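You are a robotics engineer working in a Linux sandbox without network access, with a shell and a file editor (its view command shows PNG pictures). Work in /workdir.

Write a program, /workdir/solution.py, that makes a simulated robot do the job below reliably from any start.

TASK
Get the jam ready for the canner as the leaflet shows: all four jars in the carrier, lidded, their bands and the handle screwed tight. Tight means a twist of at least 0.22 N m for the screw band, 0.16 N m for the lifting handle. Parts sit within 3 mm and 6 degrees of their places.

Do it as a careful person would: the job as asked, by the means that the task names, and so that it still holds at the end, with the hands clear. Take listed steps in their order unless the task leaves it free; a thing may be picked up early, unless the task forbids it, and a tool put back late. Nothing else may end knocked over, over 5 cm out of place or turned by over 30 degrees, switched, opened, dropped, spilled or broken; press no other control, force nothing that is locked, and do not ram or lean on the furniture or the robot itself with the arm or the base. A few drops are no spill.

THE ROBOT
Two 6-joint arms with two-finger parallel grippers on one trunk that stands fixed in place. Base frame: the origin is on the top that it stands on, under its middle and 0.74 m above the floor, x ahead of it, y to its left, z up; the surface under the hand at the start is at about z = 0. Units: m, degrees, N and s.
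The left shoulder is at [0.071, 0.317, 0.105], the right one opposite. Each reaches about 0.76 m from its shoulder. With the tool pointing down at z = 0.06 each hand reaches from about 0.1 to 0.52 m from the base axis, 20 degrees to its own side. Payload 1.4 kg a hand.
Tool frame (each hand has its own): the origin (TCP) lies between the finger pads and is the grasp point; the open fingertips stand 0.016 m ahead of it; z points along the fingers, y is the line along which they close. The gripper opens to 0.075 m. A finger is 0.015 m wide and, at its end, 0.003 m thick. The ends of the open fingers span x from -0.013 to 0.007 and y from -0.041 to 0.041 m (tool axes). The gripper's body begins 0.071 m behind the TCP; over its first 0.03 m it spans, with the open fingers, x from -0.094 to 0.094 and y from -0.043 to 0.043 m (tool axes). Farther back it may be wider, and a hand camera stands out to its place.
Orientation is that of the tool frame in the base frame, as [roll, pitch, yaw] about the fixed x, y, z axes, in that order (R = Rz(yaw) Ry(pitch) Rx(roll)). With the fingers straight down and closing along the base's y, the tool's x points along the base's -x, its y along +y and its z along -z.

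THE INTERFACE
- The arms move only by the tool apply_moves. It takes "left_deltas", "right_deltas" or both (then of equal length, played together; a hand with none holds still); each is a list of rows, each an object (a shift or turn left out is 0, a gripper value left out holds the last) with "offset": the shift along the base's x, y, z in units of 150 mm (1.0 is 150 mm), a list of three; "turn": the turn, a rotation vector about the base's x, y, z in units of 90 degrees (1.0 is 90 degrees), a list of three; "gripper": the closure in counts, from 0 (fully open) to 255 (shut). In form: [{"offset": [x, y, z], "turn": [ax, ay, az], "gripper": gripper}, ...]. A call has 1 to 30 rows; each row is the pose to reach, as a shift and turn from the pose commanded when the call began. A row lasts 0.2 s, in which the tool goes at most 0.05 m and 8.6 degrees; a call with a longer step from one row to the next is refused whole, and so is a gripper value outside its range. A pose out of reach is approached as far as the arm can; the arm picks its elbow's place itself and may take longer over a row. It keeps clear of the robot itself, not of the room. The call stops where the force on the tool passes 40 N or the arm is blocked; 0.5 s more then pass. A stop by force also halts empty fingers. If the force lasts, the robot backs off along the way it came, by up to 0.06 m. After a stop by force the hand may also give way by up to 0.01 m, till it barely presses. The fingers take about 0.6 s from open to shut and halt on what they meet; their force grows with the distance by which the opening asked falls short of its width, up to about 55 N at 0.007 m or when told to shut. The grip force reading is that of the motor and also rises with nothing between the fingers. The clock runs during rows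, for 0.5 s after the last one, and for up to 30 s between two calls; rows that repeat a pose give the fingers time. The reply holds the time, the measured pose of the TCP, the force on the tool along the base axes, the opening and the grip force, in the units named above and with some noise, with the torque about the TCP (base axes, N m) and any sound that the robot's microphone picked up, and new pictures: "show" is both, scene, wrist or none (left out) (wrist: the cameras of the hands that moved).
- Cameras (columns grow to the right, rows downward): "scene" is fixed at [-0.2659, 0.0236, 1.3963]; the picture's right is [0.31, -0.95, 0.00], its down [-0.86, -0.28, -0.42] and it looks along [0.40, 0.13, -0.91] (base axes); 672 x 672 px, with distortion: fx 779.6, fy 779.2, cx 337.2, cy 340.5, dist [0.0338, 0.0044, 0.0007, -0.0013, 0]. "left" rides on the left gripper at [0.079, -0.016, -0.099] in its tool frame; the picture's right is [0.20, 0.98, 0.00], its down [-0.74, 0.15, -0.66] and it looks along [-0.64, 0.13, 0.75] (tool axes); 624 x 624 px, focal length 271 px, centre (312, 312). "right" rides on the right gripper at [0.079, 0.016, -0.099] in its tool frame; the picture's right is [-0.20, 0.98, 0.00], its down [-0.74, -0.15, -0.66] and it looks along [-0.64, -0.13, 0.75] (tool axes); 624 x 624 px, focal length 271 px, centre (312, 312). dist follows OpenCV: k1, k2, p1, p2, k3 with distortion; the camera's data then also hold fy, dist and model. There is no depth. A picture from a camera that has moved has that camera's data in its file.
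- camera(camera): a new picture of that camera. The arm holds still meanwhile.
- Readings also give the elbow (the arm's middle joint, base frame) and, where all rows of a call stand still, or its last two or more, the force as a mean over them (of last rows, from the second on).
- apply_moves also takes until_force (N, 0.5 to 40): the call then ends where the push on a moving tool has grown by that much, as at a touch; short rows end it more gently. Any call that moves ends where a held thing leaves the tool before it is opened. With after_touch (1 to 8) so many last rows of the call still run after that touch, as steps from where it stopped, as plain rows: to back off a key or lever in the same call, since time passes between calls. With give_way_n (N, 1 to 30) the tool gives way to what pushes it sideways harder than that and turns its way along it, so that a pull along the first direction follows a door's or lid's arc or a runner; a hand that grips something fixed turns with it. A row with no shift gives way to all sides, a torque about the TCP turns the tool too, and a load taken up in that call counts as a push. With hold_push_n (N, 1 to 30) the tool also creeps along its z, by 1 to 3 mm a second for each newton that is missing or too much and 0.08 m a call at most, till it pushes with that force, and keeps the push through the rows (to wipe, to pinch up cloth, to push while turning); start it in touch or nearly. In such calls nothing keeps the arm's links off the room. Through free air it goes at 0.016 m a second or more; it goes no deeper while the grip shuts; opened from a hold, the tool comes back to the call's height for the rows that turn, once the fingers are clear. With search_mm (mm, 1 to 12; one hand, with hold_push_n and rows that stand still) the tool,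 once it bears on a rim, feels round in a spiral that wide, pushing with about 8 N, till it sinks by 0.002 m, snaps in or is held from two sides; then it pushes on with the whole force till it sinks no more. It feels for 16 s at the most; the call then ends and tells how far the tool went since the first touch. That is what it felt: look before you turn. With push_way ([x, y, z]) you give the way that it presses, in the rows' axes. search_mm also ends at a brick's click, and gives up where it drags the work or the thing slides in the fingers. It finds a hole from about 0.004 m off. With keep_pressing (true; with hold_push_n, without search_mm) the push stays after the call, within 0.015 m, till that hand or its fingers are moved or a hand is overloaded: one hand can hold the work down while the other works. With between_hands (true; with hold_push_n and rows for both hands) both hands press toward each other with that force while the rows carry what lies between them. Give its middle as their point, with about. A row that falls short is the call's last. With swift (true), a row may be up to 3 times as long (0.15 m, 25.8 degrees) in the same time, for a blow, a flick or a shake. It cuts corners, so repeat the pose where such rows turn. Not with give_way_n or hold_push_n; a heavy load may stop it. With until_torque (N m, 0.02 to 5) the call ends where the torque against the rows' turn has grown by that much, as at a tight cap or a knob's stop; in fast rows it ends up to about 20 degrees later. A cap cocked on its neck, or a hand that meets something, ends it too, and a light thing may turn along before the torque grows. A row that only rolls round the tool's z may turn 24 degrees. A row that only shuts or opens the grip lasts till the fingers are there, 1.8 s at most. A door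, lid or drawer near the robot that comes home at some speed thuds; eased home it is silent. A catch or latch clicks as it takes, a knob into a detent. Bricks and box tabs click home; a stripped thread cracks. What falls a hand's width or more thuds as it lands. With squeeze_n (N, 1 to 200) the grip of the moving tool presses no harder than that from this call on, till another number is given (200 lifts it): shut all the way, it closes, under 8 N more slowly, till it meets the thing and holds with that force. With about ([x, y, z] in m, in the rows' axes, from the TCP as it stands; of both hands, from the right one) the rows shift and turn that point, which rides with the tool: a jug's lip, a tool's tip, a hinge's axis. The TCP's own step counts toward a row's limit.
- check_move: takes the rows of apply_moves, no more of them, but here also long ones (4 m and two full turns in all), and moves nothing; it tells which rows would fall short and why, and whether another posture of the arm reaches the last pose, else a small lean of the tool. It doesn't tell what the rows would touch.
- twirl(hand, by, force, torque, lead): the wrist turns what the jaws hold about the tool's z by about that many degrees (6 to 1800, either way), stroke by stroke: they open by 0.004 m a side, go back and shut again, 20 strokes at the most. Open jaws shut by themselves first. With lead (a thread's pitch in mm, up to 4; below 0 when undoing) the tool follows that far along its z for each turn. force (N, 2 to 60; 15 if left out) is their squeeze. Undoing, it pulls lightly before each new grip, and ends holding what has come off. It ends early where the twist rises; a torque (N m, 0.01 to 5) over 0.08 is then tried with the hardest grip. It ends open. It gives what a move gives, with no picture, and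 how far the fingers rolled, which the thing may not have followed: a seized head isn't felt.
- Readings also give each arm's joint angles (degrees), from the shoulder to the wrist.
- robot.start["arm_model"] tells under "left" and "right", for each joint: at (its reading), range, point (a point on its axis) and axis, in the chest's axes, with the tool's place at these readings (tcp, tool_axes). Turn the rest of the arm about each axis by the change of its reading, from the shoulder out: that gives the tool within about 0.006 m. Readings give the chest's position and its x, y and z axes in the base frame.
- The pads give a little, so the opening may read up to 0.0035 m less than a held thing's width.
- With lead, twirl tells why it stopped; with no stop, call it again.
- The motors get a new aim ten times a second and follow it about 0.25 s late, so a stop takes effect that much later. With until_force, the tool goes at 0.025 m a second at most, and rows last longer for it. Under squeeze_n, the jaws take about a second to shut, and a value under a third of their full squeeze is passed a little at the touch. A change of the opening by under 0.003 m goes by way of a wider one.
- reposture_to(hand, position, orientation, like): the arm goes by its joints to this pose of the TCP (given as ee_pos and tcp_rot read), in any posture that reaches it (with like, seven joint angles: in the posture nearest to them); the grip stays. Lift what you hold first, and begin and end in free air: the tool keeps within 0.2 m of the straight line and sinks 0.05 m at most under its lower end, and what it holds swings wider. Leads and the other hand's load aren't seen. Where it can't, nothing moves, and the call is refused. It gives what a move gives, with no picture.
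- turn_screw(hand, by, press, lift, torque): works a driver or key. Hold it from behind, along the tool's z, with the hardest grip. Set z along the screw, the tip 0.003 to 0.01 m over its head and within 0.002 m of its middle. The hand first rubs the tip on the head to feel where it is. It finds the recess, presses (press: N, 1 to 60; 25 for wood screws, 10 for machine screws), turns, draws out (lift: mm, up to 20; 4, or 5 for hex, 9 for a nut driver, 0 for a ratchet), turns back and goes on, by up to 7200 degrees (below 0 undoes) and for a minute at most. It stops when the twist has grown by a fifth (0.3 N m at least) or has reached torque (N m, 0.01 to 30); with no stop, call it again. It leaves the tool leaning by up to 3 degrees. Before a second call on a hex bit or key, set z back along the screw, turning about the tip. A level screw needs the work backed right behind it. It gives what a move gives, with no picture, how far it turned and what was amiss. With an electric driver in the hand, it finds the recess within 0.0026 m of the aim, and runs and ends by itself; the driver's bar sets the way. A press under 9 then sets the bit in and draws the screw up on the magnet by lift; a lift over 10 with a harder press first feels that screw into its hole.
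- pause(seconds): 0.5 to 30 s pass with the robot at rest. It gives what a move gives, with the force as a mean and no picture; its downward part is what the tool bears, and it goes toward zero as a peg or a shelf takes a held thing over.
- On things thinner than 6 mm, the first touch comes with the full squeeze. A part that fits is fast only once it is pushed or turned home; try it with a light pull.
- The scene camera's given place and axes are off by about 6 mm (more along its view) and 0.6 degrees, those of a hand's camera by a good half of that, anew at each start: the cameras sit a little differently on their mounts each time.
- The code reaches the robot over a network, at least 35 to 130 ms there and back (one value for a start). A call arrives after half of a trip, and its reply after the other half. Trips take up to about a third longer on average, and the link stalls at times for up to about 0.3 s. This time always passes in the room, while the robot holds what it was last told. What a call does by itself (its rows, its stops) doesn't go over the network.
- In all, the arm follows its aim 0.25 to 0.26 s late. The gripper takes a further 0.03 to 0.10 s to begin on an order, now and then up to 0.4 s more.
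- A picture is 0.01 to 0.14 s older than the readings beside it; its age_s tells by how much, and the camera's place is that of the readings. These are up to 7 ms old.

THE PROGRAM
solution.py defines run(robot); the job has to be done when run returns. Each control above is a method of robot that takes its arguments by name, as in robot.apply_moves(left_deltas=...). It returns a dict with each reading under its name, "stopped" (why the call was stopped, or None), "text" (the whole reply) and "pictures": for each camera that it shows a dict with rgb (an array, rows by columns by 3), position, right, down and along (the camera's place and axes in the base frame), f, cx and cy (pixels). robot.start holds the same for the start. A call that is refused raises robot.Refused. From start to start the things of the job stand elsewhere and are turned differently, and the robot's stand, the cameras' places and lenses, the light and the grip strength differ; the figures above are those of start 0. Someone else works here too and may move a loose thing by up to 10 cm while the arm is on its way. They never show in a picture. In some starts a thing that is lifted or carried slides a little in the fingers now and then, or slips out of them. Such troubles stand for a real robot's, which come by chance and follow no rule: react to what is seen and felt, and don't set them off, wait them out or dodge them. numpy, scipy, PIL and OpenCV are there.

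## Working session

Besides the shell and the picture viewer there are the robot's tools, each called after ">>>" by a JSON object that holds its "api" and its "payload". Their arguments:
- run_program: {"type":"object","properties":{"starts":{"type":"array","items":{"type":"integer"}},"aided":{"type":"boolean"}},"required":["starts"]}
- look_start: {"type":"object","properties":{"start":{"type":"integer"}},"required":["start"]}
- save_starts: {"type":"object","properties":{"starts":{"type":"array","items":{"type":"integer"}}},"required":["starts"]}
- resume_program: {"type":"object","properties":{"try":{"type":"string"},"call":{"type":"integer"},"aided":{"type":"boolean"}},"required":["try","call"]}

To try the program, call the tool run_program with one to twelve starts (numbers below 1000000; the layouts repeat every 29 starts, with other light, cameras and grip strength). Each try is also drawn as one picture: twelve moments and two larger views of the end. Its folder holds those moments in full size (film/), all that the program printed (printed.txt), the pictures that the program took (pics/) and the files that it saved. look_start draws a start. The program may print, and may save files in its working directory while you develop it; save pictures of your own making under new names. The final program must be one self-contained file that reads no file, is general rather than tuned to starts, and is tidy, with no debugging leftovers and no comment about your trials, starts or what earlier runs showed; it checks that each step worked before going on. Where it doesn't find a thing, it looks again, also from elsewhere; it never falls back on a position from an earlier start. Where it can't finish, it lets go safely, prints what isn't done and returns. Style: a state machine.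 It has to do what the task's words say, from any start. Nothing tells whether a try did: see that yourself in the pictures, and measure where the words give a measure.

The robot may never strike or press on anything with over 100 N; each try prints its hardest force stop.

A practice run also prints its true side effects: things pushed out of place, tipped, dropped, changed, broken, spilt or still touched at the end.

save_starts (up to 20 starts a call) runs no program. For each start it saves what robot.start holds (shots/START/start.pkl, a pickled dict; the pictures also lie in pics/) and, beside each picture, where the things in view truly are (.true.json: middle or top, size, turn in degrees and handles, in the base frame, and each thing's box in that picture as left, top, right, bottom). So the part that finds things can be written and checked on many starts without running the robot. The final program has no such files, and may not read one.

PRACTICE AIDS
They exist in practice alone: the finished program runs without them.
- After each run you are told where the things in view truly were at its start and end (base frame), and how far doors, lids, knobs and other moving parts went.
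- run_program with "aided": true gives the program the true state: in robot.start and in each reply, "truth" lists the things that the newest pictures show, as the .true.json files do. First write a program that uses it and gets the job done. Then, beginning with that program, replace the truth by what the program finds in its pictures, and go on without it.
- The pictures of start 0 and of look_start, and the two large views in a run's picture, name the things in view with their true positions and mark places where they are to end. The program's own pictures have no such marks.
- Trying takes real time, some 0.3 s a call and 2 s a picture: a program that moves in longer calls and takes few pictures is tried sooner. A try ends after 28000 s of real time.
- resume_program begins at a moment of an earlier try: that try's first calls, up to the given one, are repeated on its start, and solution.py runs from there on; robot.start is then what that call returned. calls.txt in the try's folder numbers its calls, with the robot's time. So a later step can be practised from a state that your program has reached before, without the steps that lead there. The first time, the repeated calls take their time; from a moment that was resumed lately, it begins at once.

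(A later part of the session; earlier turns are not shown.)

```bash
cd /workdir/dev; cat s/e_plan.py; cat dbg.py
```

```text
# ---------------------------------------------------------------- planning

LEANS, ROLLS = rad([-34, -24, -12, 0, 8, 15, 22, 29, 35]), rad(np.arange(-130, 131, 10))
LIFT = 0.015        # how far a part is raised before it is carried off
RELAY_COST = 1.0    # the bother of setting a part down on the way
PUSH_BELOW = 0.038  # how far under the grip a side push must act for a jar not to tip
STEP = rad(10)      # between the headings of a stroke


@dataclass
class Errand:
    """One part's way from the table to its seat, or to a spot where it can be fetched better."""
    arm: Arm
    thing: Thing
    lean: float
    pick_heading: float
    place_heading: float
    seat: int = None
    spot: np.ndarray = None
    stroke: tuple = None    # the headings between which the hand can turn the part, clockwise, ...
    firm_stroke: tuple = None   # ... and those between which it can also push it ...
    side: float = 0.0       # ... with this force along the line of closing
    cost: float = 0.0
    attempts: int = 0
    misses: int = 0         # how often the part didn't go in
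    turned: float = 0.0     # how far the part has been screwed on
    caught: bool = False    # whether a pull has shown that its thread holds
    let_go: bool = False
    idle_twists: dict = field(default_factory=dict)

    def run_left(self):
        """How far the part is still to be turned before the first firm stroke."""
        return self.thing.kind.thread.free_run - np.ptp(self.firm_stroke) - self.turned

    def hover(self):
        """How far over its target the part is brought before the last look."""
        return 0.012 + (0 if self.seat is None else self.thing.kind.entry - self.thing.kind.rest)


def grip_pose(kind, foot, heading, lean):
    axes = attitude(heading, lean)
    return foot + UP * kind.grip_height - axes[..., 2] * kind.pad, axes


def opening(kind):
    """How far the jaws stand open round a part."""
    return 2 * kind.radius + 0.018


def clear_of(kind):
    """The rise from gripping a part till the fingertips are just over it."""
    return kind.height - kind.grip_height + 0.016 - kind.pad + 0.01


def seat_wrench(arm, kind, q, press, side):
    """The force and torque at the TCP that push a seated part sideways and press it down as far as the shoulder bears."""
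    axes = arm.pose(q)[1]
    push, unit = (np.concatenate([force, np.cross(axes[..., 2] * kind.pad - UP * PUSH_BELOW, force)], -1)
                  for force in np.broadcast_arrays(side * axes[..., 1], -UP))
    most = (MOST_STRAIN[1] - arm.strain(q, push)[..., 1]) / abs(arm.strain(q, unit)[..., 1])
    return push + np.minimum(press, most)[..., None] * unit


def reach_cost(arm, point):
    """An arm that is stretched out is less exact and less strong."""
    return (max(span(point - arm.base) - 0.36, 0) / 0.08) ** 2


def stance_of(arm, position, axes):
    """A pose as its radius and bearing from the arm's base, its height, its roll from that bearing and its lean."""
    heading, lean = heading_and_lean(axes)
    offset = position - arm.base
    return np.array([span(offset), bearing(offset), position[2], wrap(heading - bearing(offset)), lean])


def pose_of(arm, stance):
    radius, angle, height, roll, lean = np.moveaxis(np.asarray(stance), -1, 0)
    return arm.base + polar(radius, angle, height), attitude(angle + roll, lean)


def hand_balls(arm, width, load=None):
    """The hand, and the part that it holds as (kind, foot, axes), as balls in tool axes: x, y, z and radius."""
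    balls = [(0.08, -0.018 * arm.side, -0.096, 0.018), (0.045, -0.008 * arm.side, -0.106, 0.012), (-0.044, 0, -0.14, 0.035)]
    balls += [(x, y, -0.086, 0.016) for x in (-0.08, -0.056, -0.032, -0.008) for y in (-0.03, 0, 0.03)]
    for side, part in product((1, -1), np.linspace(0, 1, 6)):
        corners = finger_corners(width, side)
        back, back_outside, front, front_outside = corners[:4] + part * (corners[4:] - corners[:4])
        balls += [(*point, 0) for point in (back, back_outside, front, front_outside, (back_outside + front) / 2)]
    if load:
        kind, foot, axes = load
        points = np.vstack([polar(radius, np.arange(10) * np.pi / 5, height) for radius, height in kind.rings])
        balls += [(*point, 0) for point in foot + points @ axes.T]
        balls += [(*(foot + axes[:, 2] * height), 0.007) for height in np.linspace(0.007, kind.height - 0.007, 5)]
    return np.array(balls)


def own_room(arm, q, balls):
    """The hand's distance from where the robot would stop it before its own arm and that arm's foot."""
    (shoulder, elbow, _, _, position), axes = chain(arm.base, q)
    hand = position[..., None, :] + balls[:, :3] @ undo(axes)
    gaps = [norm(hand - (shoulder + part * (elbow - shoulder))[..., None, :], axis=-1) - radius
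            for part, radius in ((0, 0.053), (0.25, 0.04), (0.5, 0.04), (0.75, 0.04))]
    return (np.min([*gaps, (abs(hand - arm.base) - [0.041, 0.107, 0.075]).max(-1)], 0) - balls[:, 3]).min(-1)


def raised(arm, stance, height, spare=4.0):
    """The stance moved straight up to that height, or as far as the arm reaches."""
    stances = np.tile(stance, (21, 1))
    stances[:, 2] = np.linspace(stance[2], max(height, stance[2]), 21)
    return stances[np.cumprod(margin(arm.joints(*pose_of(arm, stances[1:]))) > spare).sum()]


def leg(arm, start, goal, by_joints=False):
    """Joint angles on the way from one stance to another, the last twice so that the corner isn't cut."""
    out, round_, up, roll, lean = goal - start
    count = max(norm([out, round_ * max(start[0], goal[0]), up]) / 0.024, norm([round_ + roll, lean]) / rad(6), abs(round_) / rad(5))
    parts = np.r_[np.linspace(0, 1, int(count) + 2)[1:], 1][:, None] if count > 0.05 else np.zeros((0, 1))
    if by_joints:
        first, last = arm.joints(*pose_of(arm, [start, goal]))
        return first + parts * (last - first)
    return arm.joints(*pose_of(arm, start + parts * (goal - start)))


class Planner:
    """Finds grips, routes and errands that the arms can reach and that keep clear of everything."""

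    def __init__(self, world):
        self.world, self.liked_roll, self.setbacks = world, 0.0, Counter()

    def room(self, arm, position, axes, balls, but=None, spare=3.0):
        """For each pose, the least distance of the hand and arm from all else; negative if it can't be reached."""
        q = arm.joints(position, axes)
        shoulder, elbow, forearm, wrist, _ = chain(arm.base, q)[0]
        links = [a + part * (b - a) for a, b in ((shoulder, elbow), (elbow, forearm), (forearm, wrist))
                 for part in (0.25, 0.5, 0.75, 1)]
        hand = position[..., None, :] + balls[:, :3] @ undo(axes)
        points, radii = np.concatenate([hand, np.stack(links, -2)], -2), np.r_[balls[:, 3], [0.035] * len(links)]
        gaps = np.full(points.shape[:-1], 1.0)
        for x, y, radius, height in [*self.world.posts(but), (*arm.other.base[:2], 0.07, 1)]:
            aside = np.sqrt((points[..., 0] - x) ** 2 + (points[..., 1] - y) ** 2) - radius
            gaps = np.minimum(gaps, np.maximum(aside, points[..., 2] - height))
        if self.world.leaflet:
            edge, turn = self.world.leaflet
            depth, along, height = np.moveaxis((points - edge) @ about(2, turn), -1, 0)
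            before = height * np.sin(LEAFLET_LEAN) - depth * np.cos(LEAFLET_LEAN)
            gaps = np.minimum(gaps, np.max([before, abs(along) - LEAFLET_WIDTH / 2, height - LEAFLET_HEIGHT], 0) - 0.008)
        return np.where(margin(q) > spare, np.minimum((gaps - radii).min(-1), own_room(arm, q, balls)), -1.0)

    def route(self, arm, start, goal, load=None, but=None):
        """Joint angles from one stance to another: up, across and down, and with a load no higher than need be; or None.

        Where the wrist can't keep a level line of closing all the way, an empty hand goes across by its joints.
        """
        balls = hand_balls(arm, 2 * load[0].radius if load else arm.width, load)
        margins = margin(arm.joints(*pose_of(arm, [start, goal])))
        if margins[1] < 0:
            return None
        spare = min(margins.min() - 1.5, 3)
        needed = np.clip(self.room(arm, *pose_of(arm, [start, goal]), balls, but, spare).min() - 0.002, -0.05, 0.006)
        lowest = max(start[2], goal[2], 0.045 + norm(load[1]) if load else 0.165)
        best, cheapest = None, np.inf
        for by_joints, height in product([False] if load else [False, True], lowest + np.array([0, 0.015, 0.03, 0.05, 0.075, 0.1])):
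            ends = [raised(arm, stance, height) for stance in (start, goal)]
            for radius in (None, 0.2, 0.28, 0.36):
                bends = [[radius, angle, height, 0 if by_joints else roll, lean if load else max(lean, rad(22))]
                         for _, angle, _, roll, lean in ends if radius]
                stops = np.array([ends[0], *bends, ends[1]])
                across = [leg(arm, a, b, by_joints) for a, b in zip(stops, stops[1:])]
                path = np.vstack([leg(arm, start, ends[0]), *across, leg(arm, ends[1], goal), arm.joints(*pose_of(arm, goal))])
                positions, axes = arm.pose(path)
                steps = norm(np.diff(positions, axis=0, prepend=[pose_of(arm, start)[0]]), axis=1)
                if steps.sum() + by_joints < cheapest:
                    gaps = self.room(arm, positions, axes, balls, but, spare)
                    cost = (steps * (1 + (np.clip(0.025 - gaps, 0, None) / 0.005) ** 2)).sum() + by_joints
                    sinks = arm.pose(np.vstack(across))[0][:, 2].min(initial=1) < stops[:, 2].min() - 0.015
                    if gaps.min() > needed and not sinks and cost < cheapest:
                        best, cheapest = path, cost
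        return best

    def lookout(self, arm, point, roll, lean=None, height=0.21):
        """The free stance, higher than all the parts, from which the hand's camera has a point of the table best in view."""
        lean = np.interp(span(point - arm.base), [0.2, 0.5], rad([9, 25])) if lean is None else lean
        stances = np.array(list(product(np.linspace(0.17, 0.35, 7), rad(np.arange(-80, 81, 5)),
                                        np.linspace(0.165, height, 4), [roll], [lean])))
        position, axes = pose_of(arm, stances)
        way, sight = point - position - axes @ arm.mount[0], axes @ arm.mount[1] @ [0, -0.37, 0.93]
        costs = norm(way / norm(way, axis=1, keepdims=True) - sight, axis=1) - 4 * stances[:, 2]
        return stances[(costs + 9 * (self.room(arm, position, axes, hand_balls(arm, arm.width)) < 0.025)).argmin()]

    def grips(self, arm, kind, foot):
        """For each lean, how awkward it is to grip a part standing there, and the best heading to do it from."""
        headings = bearing(foot - arm.base) + ROLLS
        position, axes = grip_pose(kind, foot + UP * np.array([0, clear_of(kind)])[:, None, None, None], headings, LEANS[:, None])
        spare = margin(arm.joints(position, axes)).min(0)
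        least = self.room(arm, position, axes, hand_balls(arm, opening(kind)), foot).min(0) if spare.max() > 3 else spare * 0
        costs = (4 * np.clip(1 - least / 0.02, 0, 1) ** 2 + 3 * np.clip(1 - spare / 16, 0, 1)
                 + 0.4 * (ROLLS - self.liked_roll) ** 2 + 5 * (LEANS[:, None] - rad(15)) ** 2)
        costs[(least < 0.004) | (spare < 4.3)] = np.inf
        return costs.min(1), headings[costs.argmin(1)]

    def can_grip(self, errand):
        """Whether the hand still has room to go down on the errand's part."""
        arm, kind, foot = errand.arm, errand.thing.kind, self.world.foot(errand.thing)
        poses = grip_pose(kind, foot + UP * np.array([[0], [clear_of(kind)]]), errand.pick_heading, errand.lean)
        return self.room(arm, *poses, hand_balls(arm, opening(kind)), foot, spare=2).min() > 0.002

    def strokes(self, arm, kind, foot, lean):
        """How the hand can screw a part on, as fields of an errand, or None."""
        headings = bearing(foot - arm.base) + np.arange(9, -10, -1) * STEP
        position, axes = grip_pose(kind, foot, headings, lean)
        q, balls = arm.joints(position, axes), hand_balls(arm, opening(kind))
        free = (self.room(arm, position, axes, balls, foot) > 0.008) & (margin(q) > 6)

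        def longest_run(press, side, most):
            strain = arm.strain(q, seat_wrench(arm, kind, q, press, side))
            loads = abs(strain / MOST_STRAIN)
            able = free & (own_room(arm, q + strain, balls) > 0.008) & (margin(q + strain) > 2) & (loads.max(1) < 1.01)
            runs = [np.arange(first, min(first + most + 1, first + np.cumprod(able[first:]).sum())) for first in range(len(q))]
            run = max(runs, key=lambda run: len(run) - (loads[run] ** 2).sum() / 100)
            return len(run) - (loads[run] ** 2).sum() / 100, tuple(headings[run[[0, -1]]]) if len(run) > 5 else None, side

        stroke = longest_run(kind.thread.press, 0, 18)[1]
        _, firm_stroke, side = max((longest_run(kind.thread.firm_press, way * kind.thread.side, 9) for way in (1, -1)),
                                   key=lambda run: run[0])
        return stroke and firm_stroke and {"stroke": stroke, "firm_stroke": firm_stroke, "side": side}

    def seatings(self, arm, kind):
        """The ways for an arm to put a part on the carrier: cost, number of the lean and the errand's second half."""
        ways, feet = [], {number: self.world.seat(kind, number) + UP * kind.rest for number in self.world.empty_seats(kind)}
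        for number, foot in feet.items():
            far_first = 15 * max(span(other - arm.base) - span(foot - arm.base) for other in feet.values()) * (kind is JAR)
            for lean, (cost, heading) in enumerate(zip(*self.grips(arm, kind, foot))):
                ending = {"place_heading": heading, "seat": number}
                if not np.isfinite(cost) or kind.thread and not (strokes := self.strokes(arm, kind, foot, LEANS[lean])):
                    continue
                if kind.thread:
                    cost += 3 / np.ptp(strokes["stroke"]) + 1 / np.ptp(strokes["firm_stroke"])
                    ending.update(strokes)
                if kind is HANDLE:
                    ending["place_heading"] = np.clip(self.world.lane(np.mean(strokes["stroke"])), *strokes["stroke"][::-1])
                ways.append((cost + far_first + reach_cost(arm, foot), lean, ending))
        return ways

    def settings(self, arm, kind, spot):
        """The same for putting it down on the table."""
        return [(cost, lean, {"place_heading": heading, "spot": spot})
                for lean, (cost, heading) in enumerate(zip(*self.grips(arm, kind, spot))) if np.isfinite(cost)]

    def easiest(self, things, endings):
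        """The easiest errand for one of these parts that has a route, of the endings listed by arm; or None."""
        errands = []
        for thing, (arm, ways) in product(things, endings.items()):
            source = self.world.foot(thing)
            costs, headings = self.grips(arm, thing.kind, source)
            for cost, lean, ending in ways:
                errand = Errand(arm, thing, LEANS[lean], headings[lean], **ending)
                errand.cost = (cost + costs[lean] + reach_cost(arm, source) / 4 + 2 * span(source - self.target(errand))
                               - 3 * thing.clearest + self.setbacks[thing.kind, arm, errand.lean])
                errands += [errand] if np.isfinite(errand.cost) else []
        for errand in sorted(errands, key=lambda errand: errand.cost)[:24]:
            arm, kind, source = errand.arm, errand.thing.kind, self.world.foot(errand.thing)
            position, axes = grip_pose(kind, source, errand.pick_heading, errand.lean)
            over = grip_pose(kind, self.target(errand) + UP * errand.hover(), errand.place_heading, errand.lean)
            if self.route(arm, stance_of(arm, position + UP * LIFT, axes), stance_of(arm, *over),
                          (kind, axes.T @ (source - position), axes.T), source) is not None:
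                return errand
        return None

    def target(self, errand):
        kind = errand.thing.kind
        return errand.spot if errand.seat is None else self.world.seat(kind, errand.seat) + UP * kind.rest

    def free_spots(self, arms):
        """A few spots of bare table with room around them, the handiest for these arms first."""
        bare = cv2.distanceTransform(np.uint8(self.world.bare), cv2.DIST_L2, 3)[::4, ::4] * CELL
        spots, chosen = GRID[::4, ::4], []
        gaps = np.min([bare] + [span(spots - [x, y, 0]) - radius for x, y, radius, _ in self.world.posts()], 0)
        costs = np.max([abs(span(spots - arm.base) - 0.29) for arm in arms], 0) + 2 * np.clip(0.08 - gaps, 0, None)
        usable = (gaps > 0.045) & (spots[..., 0] > 0.1)
        for spot in spots[usable][np.argsort(costs[usable])][:300]:
            if len(chosen) < 5 and all(span(spot - other) > 0.05 for other in chosen):
                chosen.append(spot)
        return chosen

    def errand(self, kind):
        """Take a part of this kind to the carrier or, if that is easier, first to a handier spot; or None."""
        things, arms = self.world.parts(kind), self.world.arms
        seatings = {arm: self.seatings(arm, kind) for arm in arms}
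        errands = [self.easiest(things, seatings)]
        for group in (arms, arms[:1], arms[1:]):
            for spot in self.free_spots(group):
                picks = {arm: self.grips(arm, kind, spot)[0] + reach_cost(arm, spot) / 4 + 2 * span(spot - self.world.centre())
                         for arm in arms}
                onward = min((cost + picks[arm][lean] for arm in arms for cost, lean, _ in seatings[arm]), default=np.inf)
                if np.isfinite(onward) and (relay := self.easiest(things, {arm: self.settings(arm, kind, spot) for arm in group})):
                    relay.cost += onward + RELAY_COST
                    errands.append(relay)
        return min(filter(None, errands), key=lambda errand: errand.cost, default=None)

    def redirect(self, errand, to_seat):
        """The errand with a new ending for the part in the hand: on a seat again, or else on the table."""
        arm, kind = errand.arm, errand.thing.kind
        ways = self.seatings(arm, kind) if to_seat else []
        if not any(LEANS[lean] == errand.lean for _, lean, _ in ways):
            spots = self.free_spots([arm]) + ([] if errand.thing.level else [self.world.foot(errand.thing)])
            ways = [way for spot in spots for way in self.settings(arm, kind, spot)]
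        endings = [ending for _, lean, ending in sorted(ways, key=lambda way: way[0]) if LEANS[lean] == errand.lean]
        if not endings:
            return errand
        ending = endings[0 if "seat" in endings[0] else errand.attempts % len(endings)]
        return replace(errand, **{"seat": None, "spot": None, "stroke": None, "firm_stroke": None, **ending})




# ================= debugging tail (development only)
import pickle,builtins,traceback,base64,zlib,os,time as _time,copy
np.set_printoptions(precision=1,suppress=True,linewidth=220)
_out=open('out.txt','w');_log=[];_T={};_G={'calls':0,'time':0,'views':[],'last':None}
def dp(*a): builtins.print(*a,file=_out,flush=True)
def print(*a): builtins.print(*a);dp('!!',*a)
TN={'jar carrier':CARRIER,'jam jar':JAR,'jar lid':LID,'screw band':BAND,'lifting handle':HANDLE}
def tr(kind,p):
    c=[t for t in (_G['last'] or {}).get('truth',[]) if TN.get(t['name']) is kind]
    if not c: return None
    t=min(c,key=lambda t:span(np.array(t['centre'])-p));f=np.array(t['centre'])-UP*{CARRIER:.013,JAR:.035,LID:.0075,BAND:.0105,HANDLE:.062}[kind]
    return (f,t['tilt'],t['yaw']) if span(f-p)<.06 else None
class Spy:
    def __init__(s,r): s.r=r;s.Refused=r.Refused;s.start=r.start
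    def __getattr__(s,n):
        def f(**k):
            _G['calls']+=1;o=getattr(s.r,n)(**k)
            if 'time' in o and 'left_ee_pos' in o: _G['time']=o['time']
            if o.get('pictures'): _G['last']=o
            _log.append((n,k,{x:v for x,v in o.items() if x!='pictures'}))
            ex=[l for l in o['text'].split('\n') if l.strip() and not l.startswith(('left_','right_','chest','time','left joints','right joints','truth','picture'))]
            if ex and not (len(ex)==1 and ex[0].startswith('stops so far')): dp('    text',_G['calls'],ex)
            return o
        return f
_V=View.__init__
def _vi(s,arm,pic):
    _V(s,arm,pic);_G['views'].append(dict(call=_G['calls'],hand=arm.name,q=s.q,width=arm.width,jpg=cv2.imencode('.png',pic['rgb'][:440])[1] if KEEP else None,f=pic['f'],truth=_G['last'].get('truth'),x=arm.belief.x.copy(),state=_G.get('state'),mount=arm.mount,table=arm.table_colour,job=_G['info']()))
View.__init__=_vi
def truth_seat(kind,n,W):
    c=tr(CARRIER,W.centre())
    if c is None: return None
    S=[at(c[0],0)+polar(0 if kind is HANDLE else .066,rad(c[2]+45+90*k)) for k in range(4)]
    return min(S,key=lambda s:span(s-W.seat(kind,n)))
def snap(job,state):
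    W=job.world;keep=[(t,t.seen_in) for t in W.loose];j=copy.copy(job)
    class P(pickle.Pickler):
        def persistent_id(s,o): return 'robot' if isinstance(o,Spy) else 'view' if isinstance(o,View) else ('kind',o.name) if isinstance(o,Kind) else ('cls',o.__name__) if isinstance(o,type) and o.__name__ in('Job','World','Arm','Belief','Planner','Errand','Thing') else None
    import io;b=io.BytesIO();P(b).dump(job)
    open(f"snap_{_G['calls']:04d}_{state}.b64",'w').write(base64.b64encode(zlib.compress(b.getvalue())).decode())
def unsnap(s,robot):
    class U(pickle.Unpickler):
        def persistent_load(s,p): return robot if p=='robot' else 'view' if p=='view' else globals()[p[1]] if p[0]=='cls' else globals()[p[1].upper()]
    import io;return U(io.BytesIO(zlib.decompress(base64.b64decode(s)))).load()
def wrap_state(name):
    f=getattr(Job,name)
    def g(s):
        _G['state']=name;W=s.world
        if name in('choose','engage','carry','tighten'): snap(s,name)
        if STOP and STOP(s,name): return None
        n=f(s);e=s.errand;m=''
        try:
            if name=='calibrate' or name=='survey':
                for a in W.arms:
                    x=W.belief.x[a.errors];sd=np.sqrt(np.diag(W.belief.cov)[a.errors]);m+=f'\n   {a.name[0]} {deg(x[:6])} {x[6:12]*1e3} sd {deg(sd[:6])} {sd[6:12]*1e3}'
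                m+=f'\n   missing {W.missing()} n {len(W.loose)} C {W.centre()*1e3} leaflet {W.leaflet and (W.leaflet[0]*1e3,deg(W.leaflet[1]))}'
            elif name=='choose' and e and n==s.approach:
                f0=W.foot(e.thing);t=s.planner.target(e);a=e.arm
                m=f'=== {e.thing.kind.name} {a.name} lean {deg(e.lean):.0f} from {f0[:2]*1e3} r{span(f0-a.base)*1e3:.0f} roll {deg(e.pick_heading-bearing(f0-a.base)):.0f} to {e.seat} {t[:2]*1e3} r{span(t-a.base)*1e3:.0f} roll {deg(e.place_heading-bearing(t-a.base)):.0f} stroke {e.stroke and deg(np.array([*e.stroke,*e.firm_stroke])-bearing(t-a.base))} {e.side} cost {e.cost:.1f}'
            elif name=='approach':
                t=tr(e.thing.kind,W.foot(e.thing));m=f'seen-true {t and (W.foot(e.thing)-t[0])*1e3}'
            elif name in('lift','carry') and W.held:
                p,R=W.carried(*e.arm.pose());t=tr(W.held,p);g=W.belief.x[W.grip]
                m=f'w {e.arm.width} grip {g[:3]*1e3} tilt {deg(g[3:5]-[0,e.lean])} sd {np.sqrt(np.diag(W.belief.cov)[W.grip[:3]])*1e3} held {_G.get("held")}'
                if t:
                    if name=='carry' and e.seat is not None and (S:=truth_seat(W.held,e.seat,W)) is not None: m+=f' REL {((p-W.seat(W.held,e.seat))-(t[0]-S))*1e3} dots {_G.get("dots") is _G["view"]} car {W.carrier_seen_in is _G["view"]}'
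                    else: m+=f' abs {(p-t[0])*1e3}'
                    m+=f' truetilt {t[1]}'
            elif name=='place' and W.held:
                m=f'off {(W.carried(*e.arm.pose())[0]-s.planner.target(e))*1e3} F {e.arm.force} -> {n.__name__}'
            elif name=='check' and e.seat is not None:
                k=e.thing.kind;p=at(s.planner.target(e),k.home);t=tr(k,p);S=truth_seat(k,e.seat,W);M=_G.pop('M',None)
                m=f'share {_G.pop("sh",None)} measured {M and ((M[0]-p)*1e3,bool(M[1]))} true {t and S is not None and ((t[0]-at(S,k.home))*1e3,t[1])} {yaws(s)}'
            elif name in('screw','regrip','tighten','engage'):
                m=f'turned {deg(e.turned):.0f} w {e.arm.width} '+' '.join(_G.pop('tw',[]))
            elif name=='tug': m=f'{_G.pop("ln",None)}'
            elif name=='recover': m=f'-> {n.__name__}'
        except Exception: m=traceback.format_exc()
        dp(f"[{_G['calls']} {_G['time']:.0f}s] {name}",m)
        return n
    g.__name__=name;setattr(Job,name,g)
for _n in ('start seek_carrier calibrate survey choose approach grasp lift carry place engage screw tug regrip tighten release check refit recover finish '+MORE).split(): wrap_state(_n)
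_fd=World.fit_dots
def _fd2(s,v,*a):
    r=_fd(s,v,*a)
    if r: _G['dots']=v
    return r
World.fit_dots=_fd2
_fh=World.find_held
def _fh2(s,v): _G['view']=v;r=_fh(s,v);_G['held']=r;return r
World.find_held=_fh2
def yaws(s):
    e=s.errand;k=e.thing.kind
    if not k.thread: return ''
    p=s.planner.target(e);a=tr(k,p);b=tr(JAR if k is BAND else CARRIER,p)
    return f'yaw {a and a[2]} below {b and b[2]} diff {a and b and (a[2]-b[2])%360}'
_turn=Job.turn
def _turn2(s,angle,press=0,side=0,**k):
    a=s.errand.arm;K=s.errand.thing.kind
    if YAWS and _G['state']=='tighten' and not press and 'truth' in _G['last']:
        s.robot.camera(camera=a.name);p=s.planner.target(s.errand);c=tr(CARRIER,s.world.centre());j=tr(JAR,p);S=truth_seat(K,s.errand.seat,s.world)
        _G.setdefault('tw',[]).append(yaws(s)+f' car {c and (c[0][:2]*1e3,c[2])} jar {j and S is not None and ((j[0]-S)*1e3,j[1])} gaps {deg(a.aim-a.q)}')
    _turn(s,angle,press,side,**k)
    if press>5:
        off=(s.world.carried(*a.pose())[0]-s.planner.target(s.errand))*1e3
        _G.setdefault('tw',[]).append(f'[{deg(s.errand.turned):.0f} {a.force[2]:.0f}/{span(a.force):.0f} M{a.moment[2]:.2f} z{off[2]:.0f}]')
Job.turn=_turn2
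_me=View.measure
def _me2(s,k,f): _G['M']=_me(s,k,f);return _G['M']
View.measure=_me2
_sh=View.shows
def _sh2(s,k,f): _G['sh']=round(float(s.share(s.colours[k.colour],f+UP*k.grip_height,k.radius)),2);return _sh(s,k,f)
View.shows=_sh2
_ln=Arm.line
def _ln2(s,p,R,*a,**k):
    z=s.pose()[0][2];r=_ln(s,p,R,*a,**k)
    if _G['state']=='tug': _G['ln']=(round((s.pose()[0][2]-z)*1e3,1),s.force)
    return r
Arm.line=_ln2
_settle=Arm.settle
def _settle2(s,p,R,w):
    c=_G['calls'];e0=(s.pose()[0]-p)*1e3;_settle(s,p,R,w)
    if VERB or _G['calls']-c>3: dp('     settle',e0,'->',(s.pose()[0]-p)*1e3,deg(rotvec(s.pose()[1]@R.T)),_G['calls']-c)
Arm.settle=_settle2
def run(robot):
    spy=Spy(robot);_G['last']=robot.start
    try:
        if SNAP:
            _G['calls']=CALL0;job=unsnap(SNAP,spy);job.__dict__.setdefault('doubts',[]);first=getattr(job,FIRST);job.start=first
            for a in job.world.arms: a.read(robot.start)
        else: job=Job(spy)
        _G['info']=lambda:(job.errand and job.errand.thing.kind.name,job.errand and job.errand.seat,job.world.held and job.world.held.name)
        if HOOK: HOOK(job)
        job.run()
    except Exception: dp(traceback.format_exc());raise
    finally: pickle.dump((_log,_G['views']),open('log.pkl','wb'));dp('END calls',_G['calls'],'time',_G['time'],'cpu',_time.process_time())
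```

```bash
cd /workdir; ls runs | tail -14; grep -n "band" runs/032_start77/out.txt | head -40; grep -E "tighten|regrip|recover|!!" runs/032_start77/out.txt | cut -c1-520 | head -50
```

```text
031_start34
031_start36
032_start12
032_start60
032_start62
032_start66
032_start69
032_start71
032_start74
032_start76
032_start77
032_start79
032_start83
032_start86
132:[244 717s] choose === band right lean 15 from [ 306.9 -524.4] r334 roll -50 to 3 [ 339.3 -223. ] r290 roll -50 stroke [ 90. -90.  30. -50.] 22 cost -0.7
155:[302 838s] choose === band right lean 15 from [ 394.2 -534.1] r408 roll -50 to 0 [ 312.3 -132.3] r303 roll -50 stroke [ 90. -90.  30. -50.] 22 cost -0.4
178:[360 958s] choose === band right lean 8 from [ 339.4 -647.5] r446 roll -50 to 2 [ 250.1 -247.5] r197 roll -50 stroke [ 90. -90.  10. -50.] 22 cost 0.2
204:[426 1093s] choose === band right lean 15 from [ 160.2 -667.8] r381 roll -50 to 1 [ 222.6 -157.8] r216 roll -50 stroke [ 90. -90.  10. -50.] 22 cost 0.3
205:!! approach: the band isn't where it was
207:[433 1116s] choose === band right lean 8 from [ 159.2 -668.5] r382 roll 0 to 1 [ 222.6 -157.6] r216 roll 0 stroke [ 90. -90.  20. -50.] 22 cost 0.2
228:!! regrip: the jaws didn't close on the band
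231:!! regrip: the jaws didn't close on the band
234:!! regrip: the jaws didn't close on the band
237:!! regrip: the jaws didn't close on the band
240:!! regrip: the jaws didn't close on the band
243:!! regrip: the jaws didn't close on the band
246:!! regrip: the jaws didn't close on the band
249:!! regrip: the jaws didn't close on the band
345:!! Not done: 1 handle(s) not in place, a band may not be screwed tight
!! calibrate: the carrier's dots weren't made out
[27 97s] recover -> seek_carrier
!! approach: the jar isn't where it was
[83 293s] recover -> choose
[269 784s] regrip turned 180 w 0.0505 
[276 802s] regrip turned 350 w 0.0505 
[287 816s] tighten turned 430 w 0.0505 [350 16/11 M-0.08 z-8] [360 26/21 M0.06 z-12] [370 29/21 M0.01 z-12] [380 27/21 M0.03 z-12] [390 32/21 M0.06 z-12] [400 27/23 M0.04 z-10] [410 27/23 M0.06 z-10] [420 27/24 M0.02 z-10] [430 27/24 M0.07 z-10] yaw -172.0 below 161.0 diff 27.0 car (array([ 281., -191.]), 107.0) jar (array([ 0.7, -0. ,  5. ]), 1) gaps [  3.2   5.    0.8 -24.4  14.6  -8.1]
[290 822s] regrip turned 430 w 0.0502 
[299 833s] tighten turned 490 w 0.0505 [430 16/13 M-0.11 z-9] [440 26/20 M0.06 z-13] [450 28/21 M0.01 z-13] [460 27/21 M0.12 z-13] [470 27/23 M0.31 z-13] [480 27/24 M0.30 z-11] [490 27/22 M0.31 z-11] yaw 131.0 below 137.0 diff 354.0 car (array([ 281., -191.]), 107.0) jar (array([0.7, 1. , 5. ]), 1) gaps [  3.4   5.4   2.2 -14.3  19.4  -9.8]
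[328 906s] regrip turned 180 w 0.0505 
[335 924s] regrip turned 350 w 0.0502 
[346 938s] tighten turned 430 w 0.0505 [350 17/11 M-0.08 z-8] [360 24/22 M0.08 z-12] [370 28/22 M0.04 z-12] [380 28/22 M0.06 z-12] [390 30/21 M0.06 z-12] [400 28/23 M0.06 z-10] [410 28/22 M0.07 z-10] [420 26/24 M0.07 z-11] [430 26/22 M0.00 z-10] yaw 34.0 below 30.0 diff 4.0 car (array([ 281., -190.]), 107.0) jar (array([0. , 1.7, 5. ]), 1) gaps [  3.    5.3   0.8 -24.2  14.4  -8.3]
[349 944s] regrip turned 430 w 0.0505 
[357 953s] tighten turned 480 w 0.0505 [430 17/11 M-0.02 z-9] [440 25/22 M0.05 z-13] [450 28/21 M0.06 z-13] [460 27/22 M0.14 z-13] [470 28/22 M0.38 z-13] [480 28/23 M0.31 z-11] yaw -16.0 below 15.0 diff 329.0 car (array([ 281., -190.]), 107.0) jar (array([-1. ,  1.7,  5. ]), 1) gaps [ 4.6  5.7  3.5 -9.  21.  -9.9]
[386 1029s] regrip turned 180 w 0.0502 
[393 1048s] regrip turned 360 w 0.0502 
[402 1059s] tighten turned 420 w 0.0502 [360 19/11 M-0.02 z-6] [370 24/21 M0.13 z-9] [380 28/21 M0.10 z-9] [390 27/22 M0.12 z-9] [400 28/21 M0.10 z-9] [410 25/21 M0.10 z-7] [420 22/21 M0.13 z-7] yaw -172.0 below -32.0 diff 220.0 car (array([ 281., -189.]), 107.0) jar (array([-0. ,  0.3,  5. ]), 1) gaps [  1.5   2.2   0.7 -25.2  14.3  -8.3]
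[405 1064s] regrip turned 420 w 0.0502 
[414 1075s] tighten turned 480 w 0.0502 [420 19/12 M0.02 z-7] [430 23/21 M0.09 z-9] [440 28/20 M0.08 z-9] [450 25/22 M0.10 z-9] [460 27/21 M0.24 z-9] [470 23/22 M0.32 z-9] [480 25/21 M0.36 z-7] yaw 129.0 below -47.0 diff 176.0 car (array([ 281., -189.]), 107.0) jar (array([-0. ,  1.3,  5. ]), 1) gaps [  1.4   2.5   0.6 -25.   14.1  -9.8]
[417 1081s] regrip turned 480 w 0.0499 
[423 1088s] tighten turned 510 w 0.0499 [480 19/13 M-0.09 z-7] [490 23/21 M0.38 z-9] [500 29/21 M0.40 z-10] [510 26/21 M0.36 z-9] yaw 100.0 below -76.0 diff 176.0 car (array([ 281., -189.]), 107.0) jar (array([-0. ,  1.3,  5. ]), 0) gaps [  2.1   3.7   2.8 -11.8  21.3  -9.5]
!! approach: the band isn't where it was
[433 1116s] recover -> choose
[465 1198s] regrip turned 180 w 0.0499 
[472 1216s] regrip turned 360 w 0.0505 
[482 1228s] tighten turned 430 w 0.0505 [360 17/12 M0.01 z-6] [370 25/21 M0.09 z-10] [380 26/22 M0.09 z-11] [390 27/22 M0.04 z-9] [400 29/22 M0.08 z-9] [410 23/20 M0.12 z-9] [420 25/22 M0.08 z-9] [430 24/21 M0.12 z-7] yaw 142.0 below 87.0 diff 55.0 car (array([ 280., -188.]), 106.0) jar (array([-0.3,  1. ,  5. ]), 1) gaps [  1.4   2.9   0.5 -25.4  13.8  -7.6]
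[485 1234s] regrip turned 430 w 0.0499 
[495 1246s] tighten turned 500 w 0.0502 [430 19/12 M-0.09 z-8] [440 24/21 M0.05 z-11] [450 28/22 M0.04 z-11] [460 28/23 M0.13 z-10] [470 24/20 M0.30 z-10] [480 25/22 M0.31 z-8] [490 24/21 M0.27 z-8] [500 22/20 M0.28 z-8] yaw 71.0 below 49.0 diff 22.0 car (array([ 282., -181.]), 103.0) jar (array([-0.,  1.,  5.]), 1) gaps [  1.2   2.4   0.6 -25.4  13.1  -8.7]
!! regrip: the jaws didn't close on the band
[498 1252s] recover -> tug
!! regrip: the jaws didn't close on the band
[501 1256s] recover -> tug
!! regrip: the jaws didn't close on the band
[504 1259s] recover -> tug
!! regrip: the jaws didn't close on the band
[507 1262s] recover -> tug
!! regrip: the jaws didn't close on the band
[510 1266s] recover -> tug
!! regrip: the jaws didn't close on the band
[513 1270s] recover -> tug
!! regrip: the jaws didn't close on the band
[516 1273s] recover -> tug
!! regrip: the jaws didn't close on the band
[521 1280s] recover -> choose
!! carry: the carrier isn't seen where it was
[531 1314s] recover -> carry
!! tug: the handle's thread hasn't caught
[547 1355s] recover -> carry
!! tug: the handle's thread hasn't caught
[563 1394s] recover -> carry
```

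```bash
cd /workdir; grep -nE "=== band|tighten|recover|!!|check|text" runs/032_start69/out.txt | cut -c1-420 | sed -n 1,120p
```

```text
21:[51 178s] check share 0.54 measured None true (array([-0.3, -0.7, -0. ]), 0) 
32:[64 209s] check share 0.68 measured None true (array([-0.3, -0.3, -0. ]), 0) 
43:[83 252s] check share 0.95 measured None true (array([ 0.3,  0.3, -0. ]), 0) 
54:[99 288s] check 
65:[125 358s] check share 0.82 measured None true (array([ 0.3, -0.3, -0. ]), 0) 
76:[141 396s] check share 1.0 measured (array([-1. , -0.7, -1. ]), False) true (array([-0.3, -1.3,  0. ]), 0) 
87:[163 455s] check share 1.0 measured (array([-1. ,  0.5, -0.6]), False) true (array([-1.3,  0.3,  0. ]), 0) 
98:[185 510s] check share 1.0 measured (array([-1. , -1. , -0.4]), False) true (array([ 0.3, -0.3,  0. ]), 0) 
109:[206 555s] check 
120:[228 612s] check share 1.0 measured (array([-0.7, -0.3, -1. ]), False) true (array([-0.7,  0.3,  0. ]), 0) 
121:[228 612s] choose === band left lean 15 from [160.   -5.5] r321 roll 0 to 1 [396.5  79.9] r402 roll 0 stroke [ 90. -90.  50. -30.] -22 cost -0.5
137:    text 268 ['taken']
138:[269 704s] tighten turned 430 w 0.0506 [350 16/15 M0.02 z-5] [360 26/16 M0.16 z-6] [370 27/19 M0.18 z-6] [380 25/18 M0.19 z-6] [390 26/18 M0.24 z-7] [400 26/19 M0.17 z-12] [410 26/19 M0.20 z-12] [420 26/18 M0.20 z-13] [430 27/17 M0.12 z-13] yaw -179.0 below -165.0 diff 346.0 car (array([435.,  26.]), -97.0) jar (array([-0.4, -0. ,  5. ]), 1) gaps [ -4.5   9.2   6.9  20.  -23.3   3.7]
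140:    text 280 ['taken']
141:[281 720s] tighten turned 490 w 0.0502 [430 18/15 M-0.02 z-5] [440 26/16 M0.15 z-6] [450 26/17 M0.18 z-6] [460 25/17 M0.26 z-6] [470 26/18 M0.44 z-8] [480 27/19 M0.41 z-12] [490 26/19 M0.43 z-11] yaw 124.0 below 172.0 diff 312.0 car (array([435.,  26.]), -97.0) jar (array([-0.4, -0. ,  5. ]), 1) gaps [ -5.1   7.    6.5   9.3 -26.5   2.4]
143:[284 725s] check share None measured (array([-0.4, -0.7,  0.4]), False) true (array([ 0.6, -0. , -0.5]), 0) yaw 122.0 below 170.0 diff 312.0
144:[284 725s] choose === band right lean 15 from [ 280.9 -269.4] r223 roll 0 to 2 [384.2 -12.4] r433 roll 0 stroke [ 90. -90.  50. -30.] -22 cost 0.1
160:    text 326 ['taken']
161:[327 825s] tighten turned 430 w 0.0501 [350 17/15 M-0.03 z-5] [360 27/16 M0.12 z-6] [370 28/17 M0.15 z-6] [380 26/18 M0.16 z-7] [390 25/18 M0.17 z-9] [400 26/18 M0.19 z-13] [410 24/18 M0.19 z-10] [420 27/18 M0.15 z-14] [430 27/17 M0.14 z-15] yaw -3.0 below -12.0 diff 9.0 car (array([435.,  26.]), -97.0) jar (array([ 1. , -1.4,  5. ]), 1) gaps [ -4.5   9.1   6.5  20.3 -22.8   4. ]
163:    text 340 ['taken']
164:[341 845s] tighten turned 510 w 0.0504 [430 17/15 M0.00 z-5] [440 24/17 M0.15 z-6] [450 23/17 M0.14 z-7] [460 25/18 M0.22 z-7] [470 26/17 M0.37 z-9] [480 24/19 M0.36 z-9] [490 25/17 M0.39 z-14] [500 27/16 M0.38 z-15] [510 27/16 M0.42 z-14] yaw -81.0 below -56.0 diff 335.0 car (array([436.,  25.]), -97.0) jar (array([ 0. , -0.4,  5. ]), 1) gaps [ -4.7   9.1   6.7  20.6 -22.4   2.6]
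166:[344 849s] check share None measured (array([ 0.5, -0.6, -0.5]), False) true (array([ 0. , -0.4, -0.5]), 0) yaw -83.0 below -58.0 diff 335.0
167:[344 849s] choose === band right lean 29 from [ 466.5 -245.6] r410 roll 0 to 3 [477.7 -26.6] r499 roll 0 stroke [ 70. -70.  60. -20.] -22 cost 3.1
186:    text 384 ['stops so far: 1', 'stopped in row 3 (right hand): the arm was blocked; the commanded pose is now the measured one']
187:!! tighten: the right arm was stopped: stopped in row 3 (right hand): the arm was blocked; the commanded pose is now the measured one
188:[386 941s] recover -> tug
191:    text 397 ['stops so far: 2', 'stopped in row 3 (right hand): the arm was blocked; the commanded pose is now the measured one']
192:!! tighten: the right arm was stopped: stopped in row 3 (right hand): the arm was blocked; the commanded pose is now the measured one
193:[399 959s] recover -> tug
196:    text 410 ['stops so far: 3', 'stopped in row 3 (right hand): the arm was blocked; the commanded pose is now the measured one']
197:!! tighten: the right arm was stopped: stopped in row 3 (right hand): the arm was blocked; the commanded pose is now the measured one
198:[412 976s] recover -> tug
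201:    text 423 ['stops so far: 4', 'stopped in row 3 (right hand): the arm was blocked; the commanded pose is now the measured one']
202:!! tighten: the right arm was stopped: stopped in row 3 (right hand): the arm was blocked; the commanded pose is now the measured one
203:[425 994s] recover -> tug
206:    text 436 ['stops so far: 5', 'stopped in row 3 (right hand): the arm was blocked; the commanded pose is now the measured one']
207:!! tighten: the right arm was stopped: stopped in row 3 (right hand): the arm was blocked; the commanded pose is now the measured one
208:[438 1011s] recover -> tug
211:    text 449 ['stops so far: 6', 'stopped in row 3 (right hand): the arm was blocked; the commanded pose is now the measured one']
212:!! tighten: the right arm was stopped: stopped in row 3 (right hand): the arm was blocked; the commanded pose is now the measured one
213:[451 1028s] recover -> tug
216:    text 462 ['stops so far: 7', 'stopped in row 3 (right hand): the arm was blocked; the commanded pose is now the measured one']
217:!! tighten: the right arm was stopped: stopped in row 3 (right hand): the arm was blocked; the commanded pose is now the measured one
218:[464 1045s] recover -> tug
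221:    text 476 ['stops so far: 8', 'stopped in row 3 (right hand): the arm was blocked; the commanded pose is now the measured one']
222:!! tighten: the right arm was stopped: stopped in row 3 (right hand): the arm was blocked; the commanded pose is now the measured one
223:[480 1067s] recover -> choose
224:[480 1067s] choose === band right lean 15 from [ 275.8 -369.9] r227 roll -50 to None [264.  -4.] r359 roll -50 stroke None 0.0 cost 4.4
234:[495 1103s] check 
235:[495 1103s] choose === band left lean 29 from [263.3  -3.9] r366 roll -50 to 0 [489.5  65.8] r489 roll -30 stroke [ 60. -70.  20. -60.] 22 cost 2.8
254:    text 536 ['stops so far: 9', 'stopped in row 6 (left hand): the arm was blocked; the commanded pose is now the measured one']
255:!! tighten: the left arm was stopped: stopped in row 6 (left hand): the arm was blocked; the commanded pose is now the measured one
256:[538 1209s] recover -> tug
259:    text 543 ['stops so far: 10', 'stopped in row 3 (left hand): the arm was blocked; the commanded pose is now the measured one']
260:!! tighten: the left arm was stopped: stopped in row 3 (left hand): the arm was blocked; the commanded pose is now the measured one
261:[545 1217s] recover -> tug
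264:    text 549 ['stops so far: 11', 'stopped in row 5 (left hand): the arm was blocked; the commanded pose is now the measured one']
265:!! tighten: the left arm was stopped: stopped in row 5 (left hand): the arm was blocked; the commanded pose is now the measured one
266:[551 1224s] recover -> tug
269:    text 556 ['stops so far: 12', 'stopped in row 3 (left hand): the arm was blocked; the commanded pose is now the measured one']
270:!! tighten: the left arm was stopped: stopped in row 3 (left hand): the arm was blocked; the commanded pose is now the measured one
271:[558 1233s] recover -> tug
274:    text 562 ['stops so far: 13', 'stopped in row 5 (left hand): the arm was blocked; the commanded pose is now the measured one']
275:!! tighten: the left arm was stopped: stopped in row 5 (left hand): the arm was blocked; the commanded pose is now the measured one
276:[564 1240s] recover -> tug
279:    text 569 ['stops so far: 14', 'stopped in row 3 (left hand): the arm was blocked; the commanded pose is now the measured one']
280:!! tighten: the left arm was stopped: stopped in row 3 (left hand): the arm was blocked; the commanded pose is now the measured one
281:[571 1248s] recover -> tug
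284:    text 584 ['taken']
285:[585 1264s] tighten turned 454 w 0.0502 [374 13/9 M-0.07 z-4] [384 19/16 M0.00 z-8] [394 21/15 M0.05 z-8] [404 22/16 M0.06 z-5] [414 22/17 M0.02 z-5] [424 21/17 M0.01 z-5] [434 21/18 M0.04 z-5] [444 22/18 M0.02 z-5] [454 21/19 M-0.02 z-5] yaw -127.0 below 77.0 diff 156.0 car (array([439.,  24.]), -97.0) jar (array([ 1. , -0.6,  5. ]), 0) gaps [  2.8   7.3   0.9 -18.3  12.   -8.1]
287:    text 595 ['taken']
288:[596 1279s] tighten turned 504 w 0.0507 [454 14/9 M-0.12 z-5] [464 20/17 M0.09 z-9] [474 20/18 M0.19 z-9] [484 22/18 M0.23 z-7] [494 21/19 M0.28 z-6] [504 22/18 M0.25 z-6] yaw -175.0 below 42.0 diff 143.0 car (array([439.,  24.]), -97.0) jar (array([1. , 0.4, 5. ]), 1) gaps [ 5.3  7.7  2.5 -5.2 15.6 -8.8]
290:[599 1284s] check share None measured (array([-0.1, -0.2, -0.8]), False) true (array([-0. ,  0.4, -0.5]), 0) yaw -177.0 below 40.0 diff 143.0
297:!! carry: the carrier isn't seen where it was
298:[611 1322s] recover -> carry
336:    text 713 ['taken']
337:[714 1538s] tighten turned 1380 w 0.0307 [1290 6/3 M-0.06 z-4] [1300 13/3 M0.06 z-4] [1310 14/3 M0.05 z-4] [1320 13/2 M0.08 z-4] [1330 13/3 M0.11 z-5] [1340 14/1 M0.10 z-5] [1350 12/4 M0.12 z-5] [1360 12/3 M0.10 z-5] [1370 13/3 M0.07 z-5] [1380 13/3 M0.07 z-5] yaw -7.0 below -97.0 diff 90.0 car (array([439.,  24.]), -97.0) jar None gaps [ 0.1  5.2  1.7  3.4  2.3 -1.8]
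339:    text 728 ['taken']
340:[729 1557s] tighten turned 1470 w 0.0307 [1380 8/3 M-0.04 z-3] [1390 13/2 M0.11 z-4] [1400 14/2 M0.08 z-4] [1410 13/2 M0.08 z-4] [1420 12/4 M0.08 z-5] [1430 12/3 M0.07 z-5] [1440 12/4 M0.17 z-5] [1450 13/2 M0.27 z-5] [1460 12/3 M0.37 z-5] [1470 12/6 M0.91 z-5] yaw -87.0 below -97.0 diff 10.0 car (array([439.,  24.]), -97.0) jar None gaps [ 0.3  5.3  1.6  3.8  0.8 -5.4]
342:[732 1562s] check share None measured None true (array([0., 0., 0.]), 0) yaw -87.0 below -97.0 diff 10.0
345:!! Not done: a band may not be screwed tight
```

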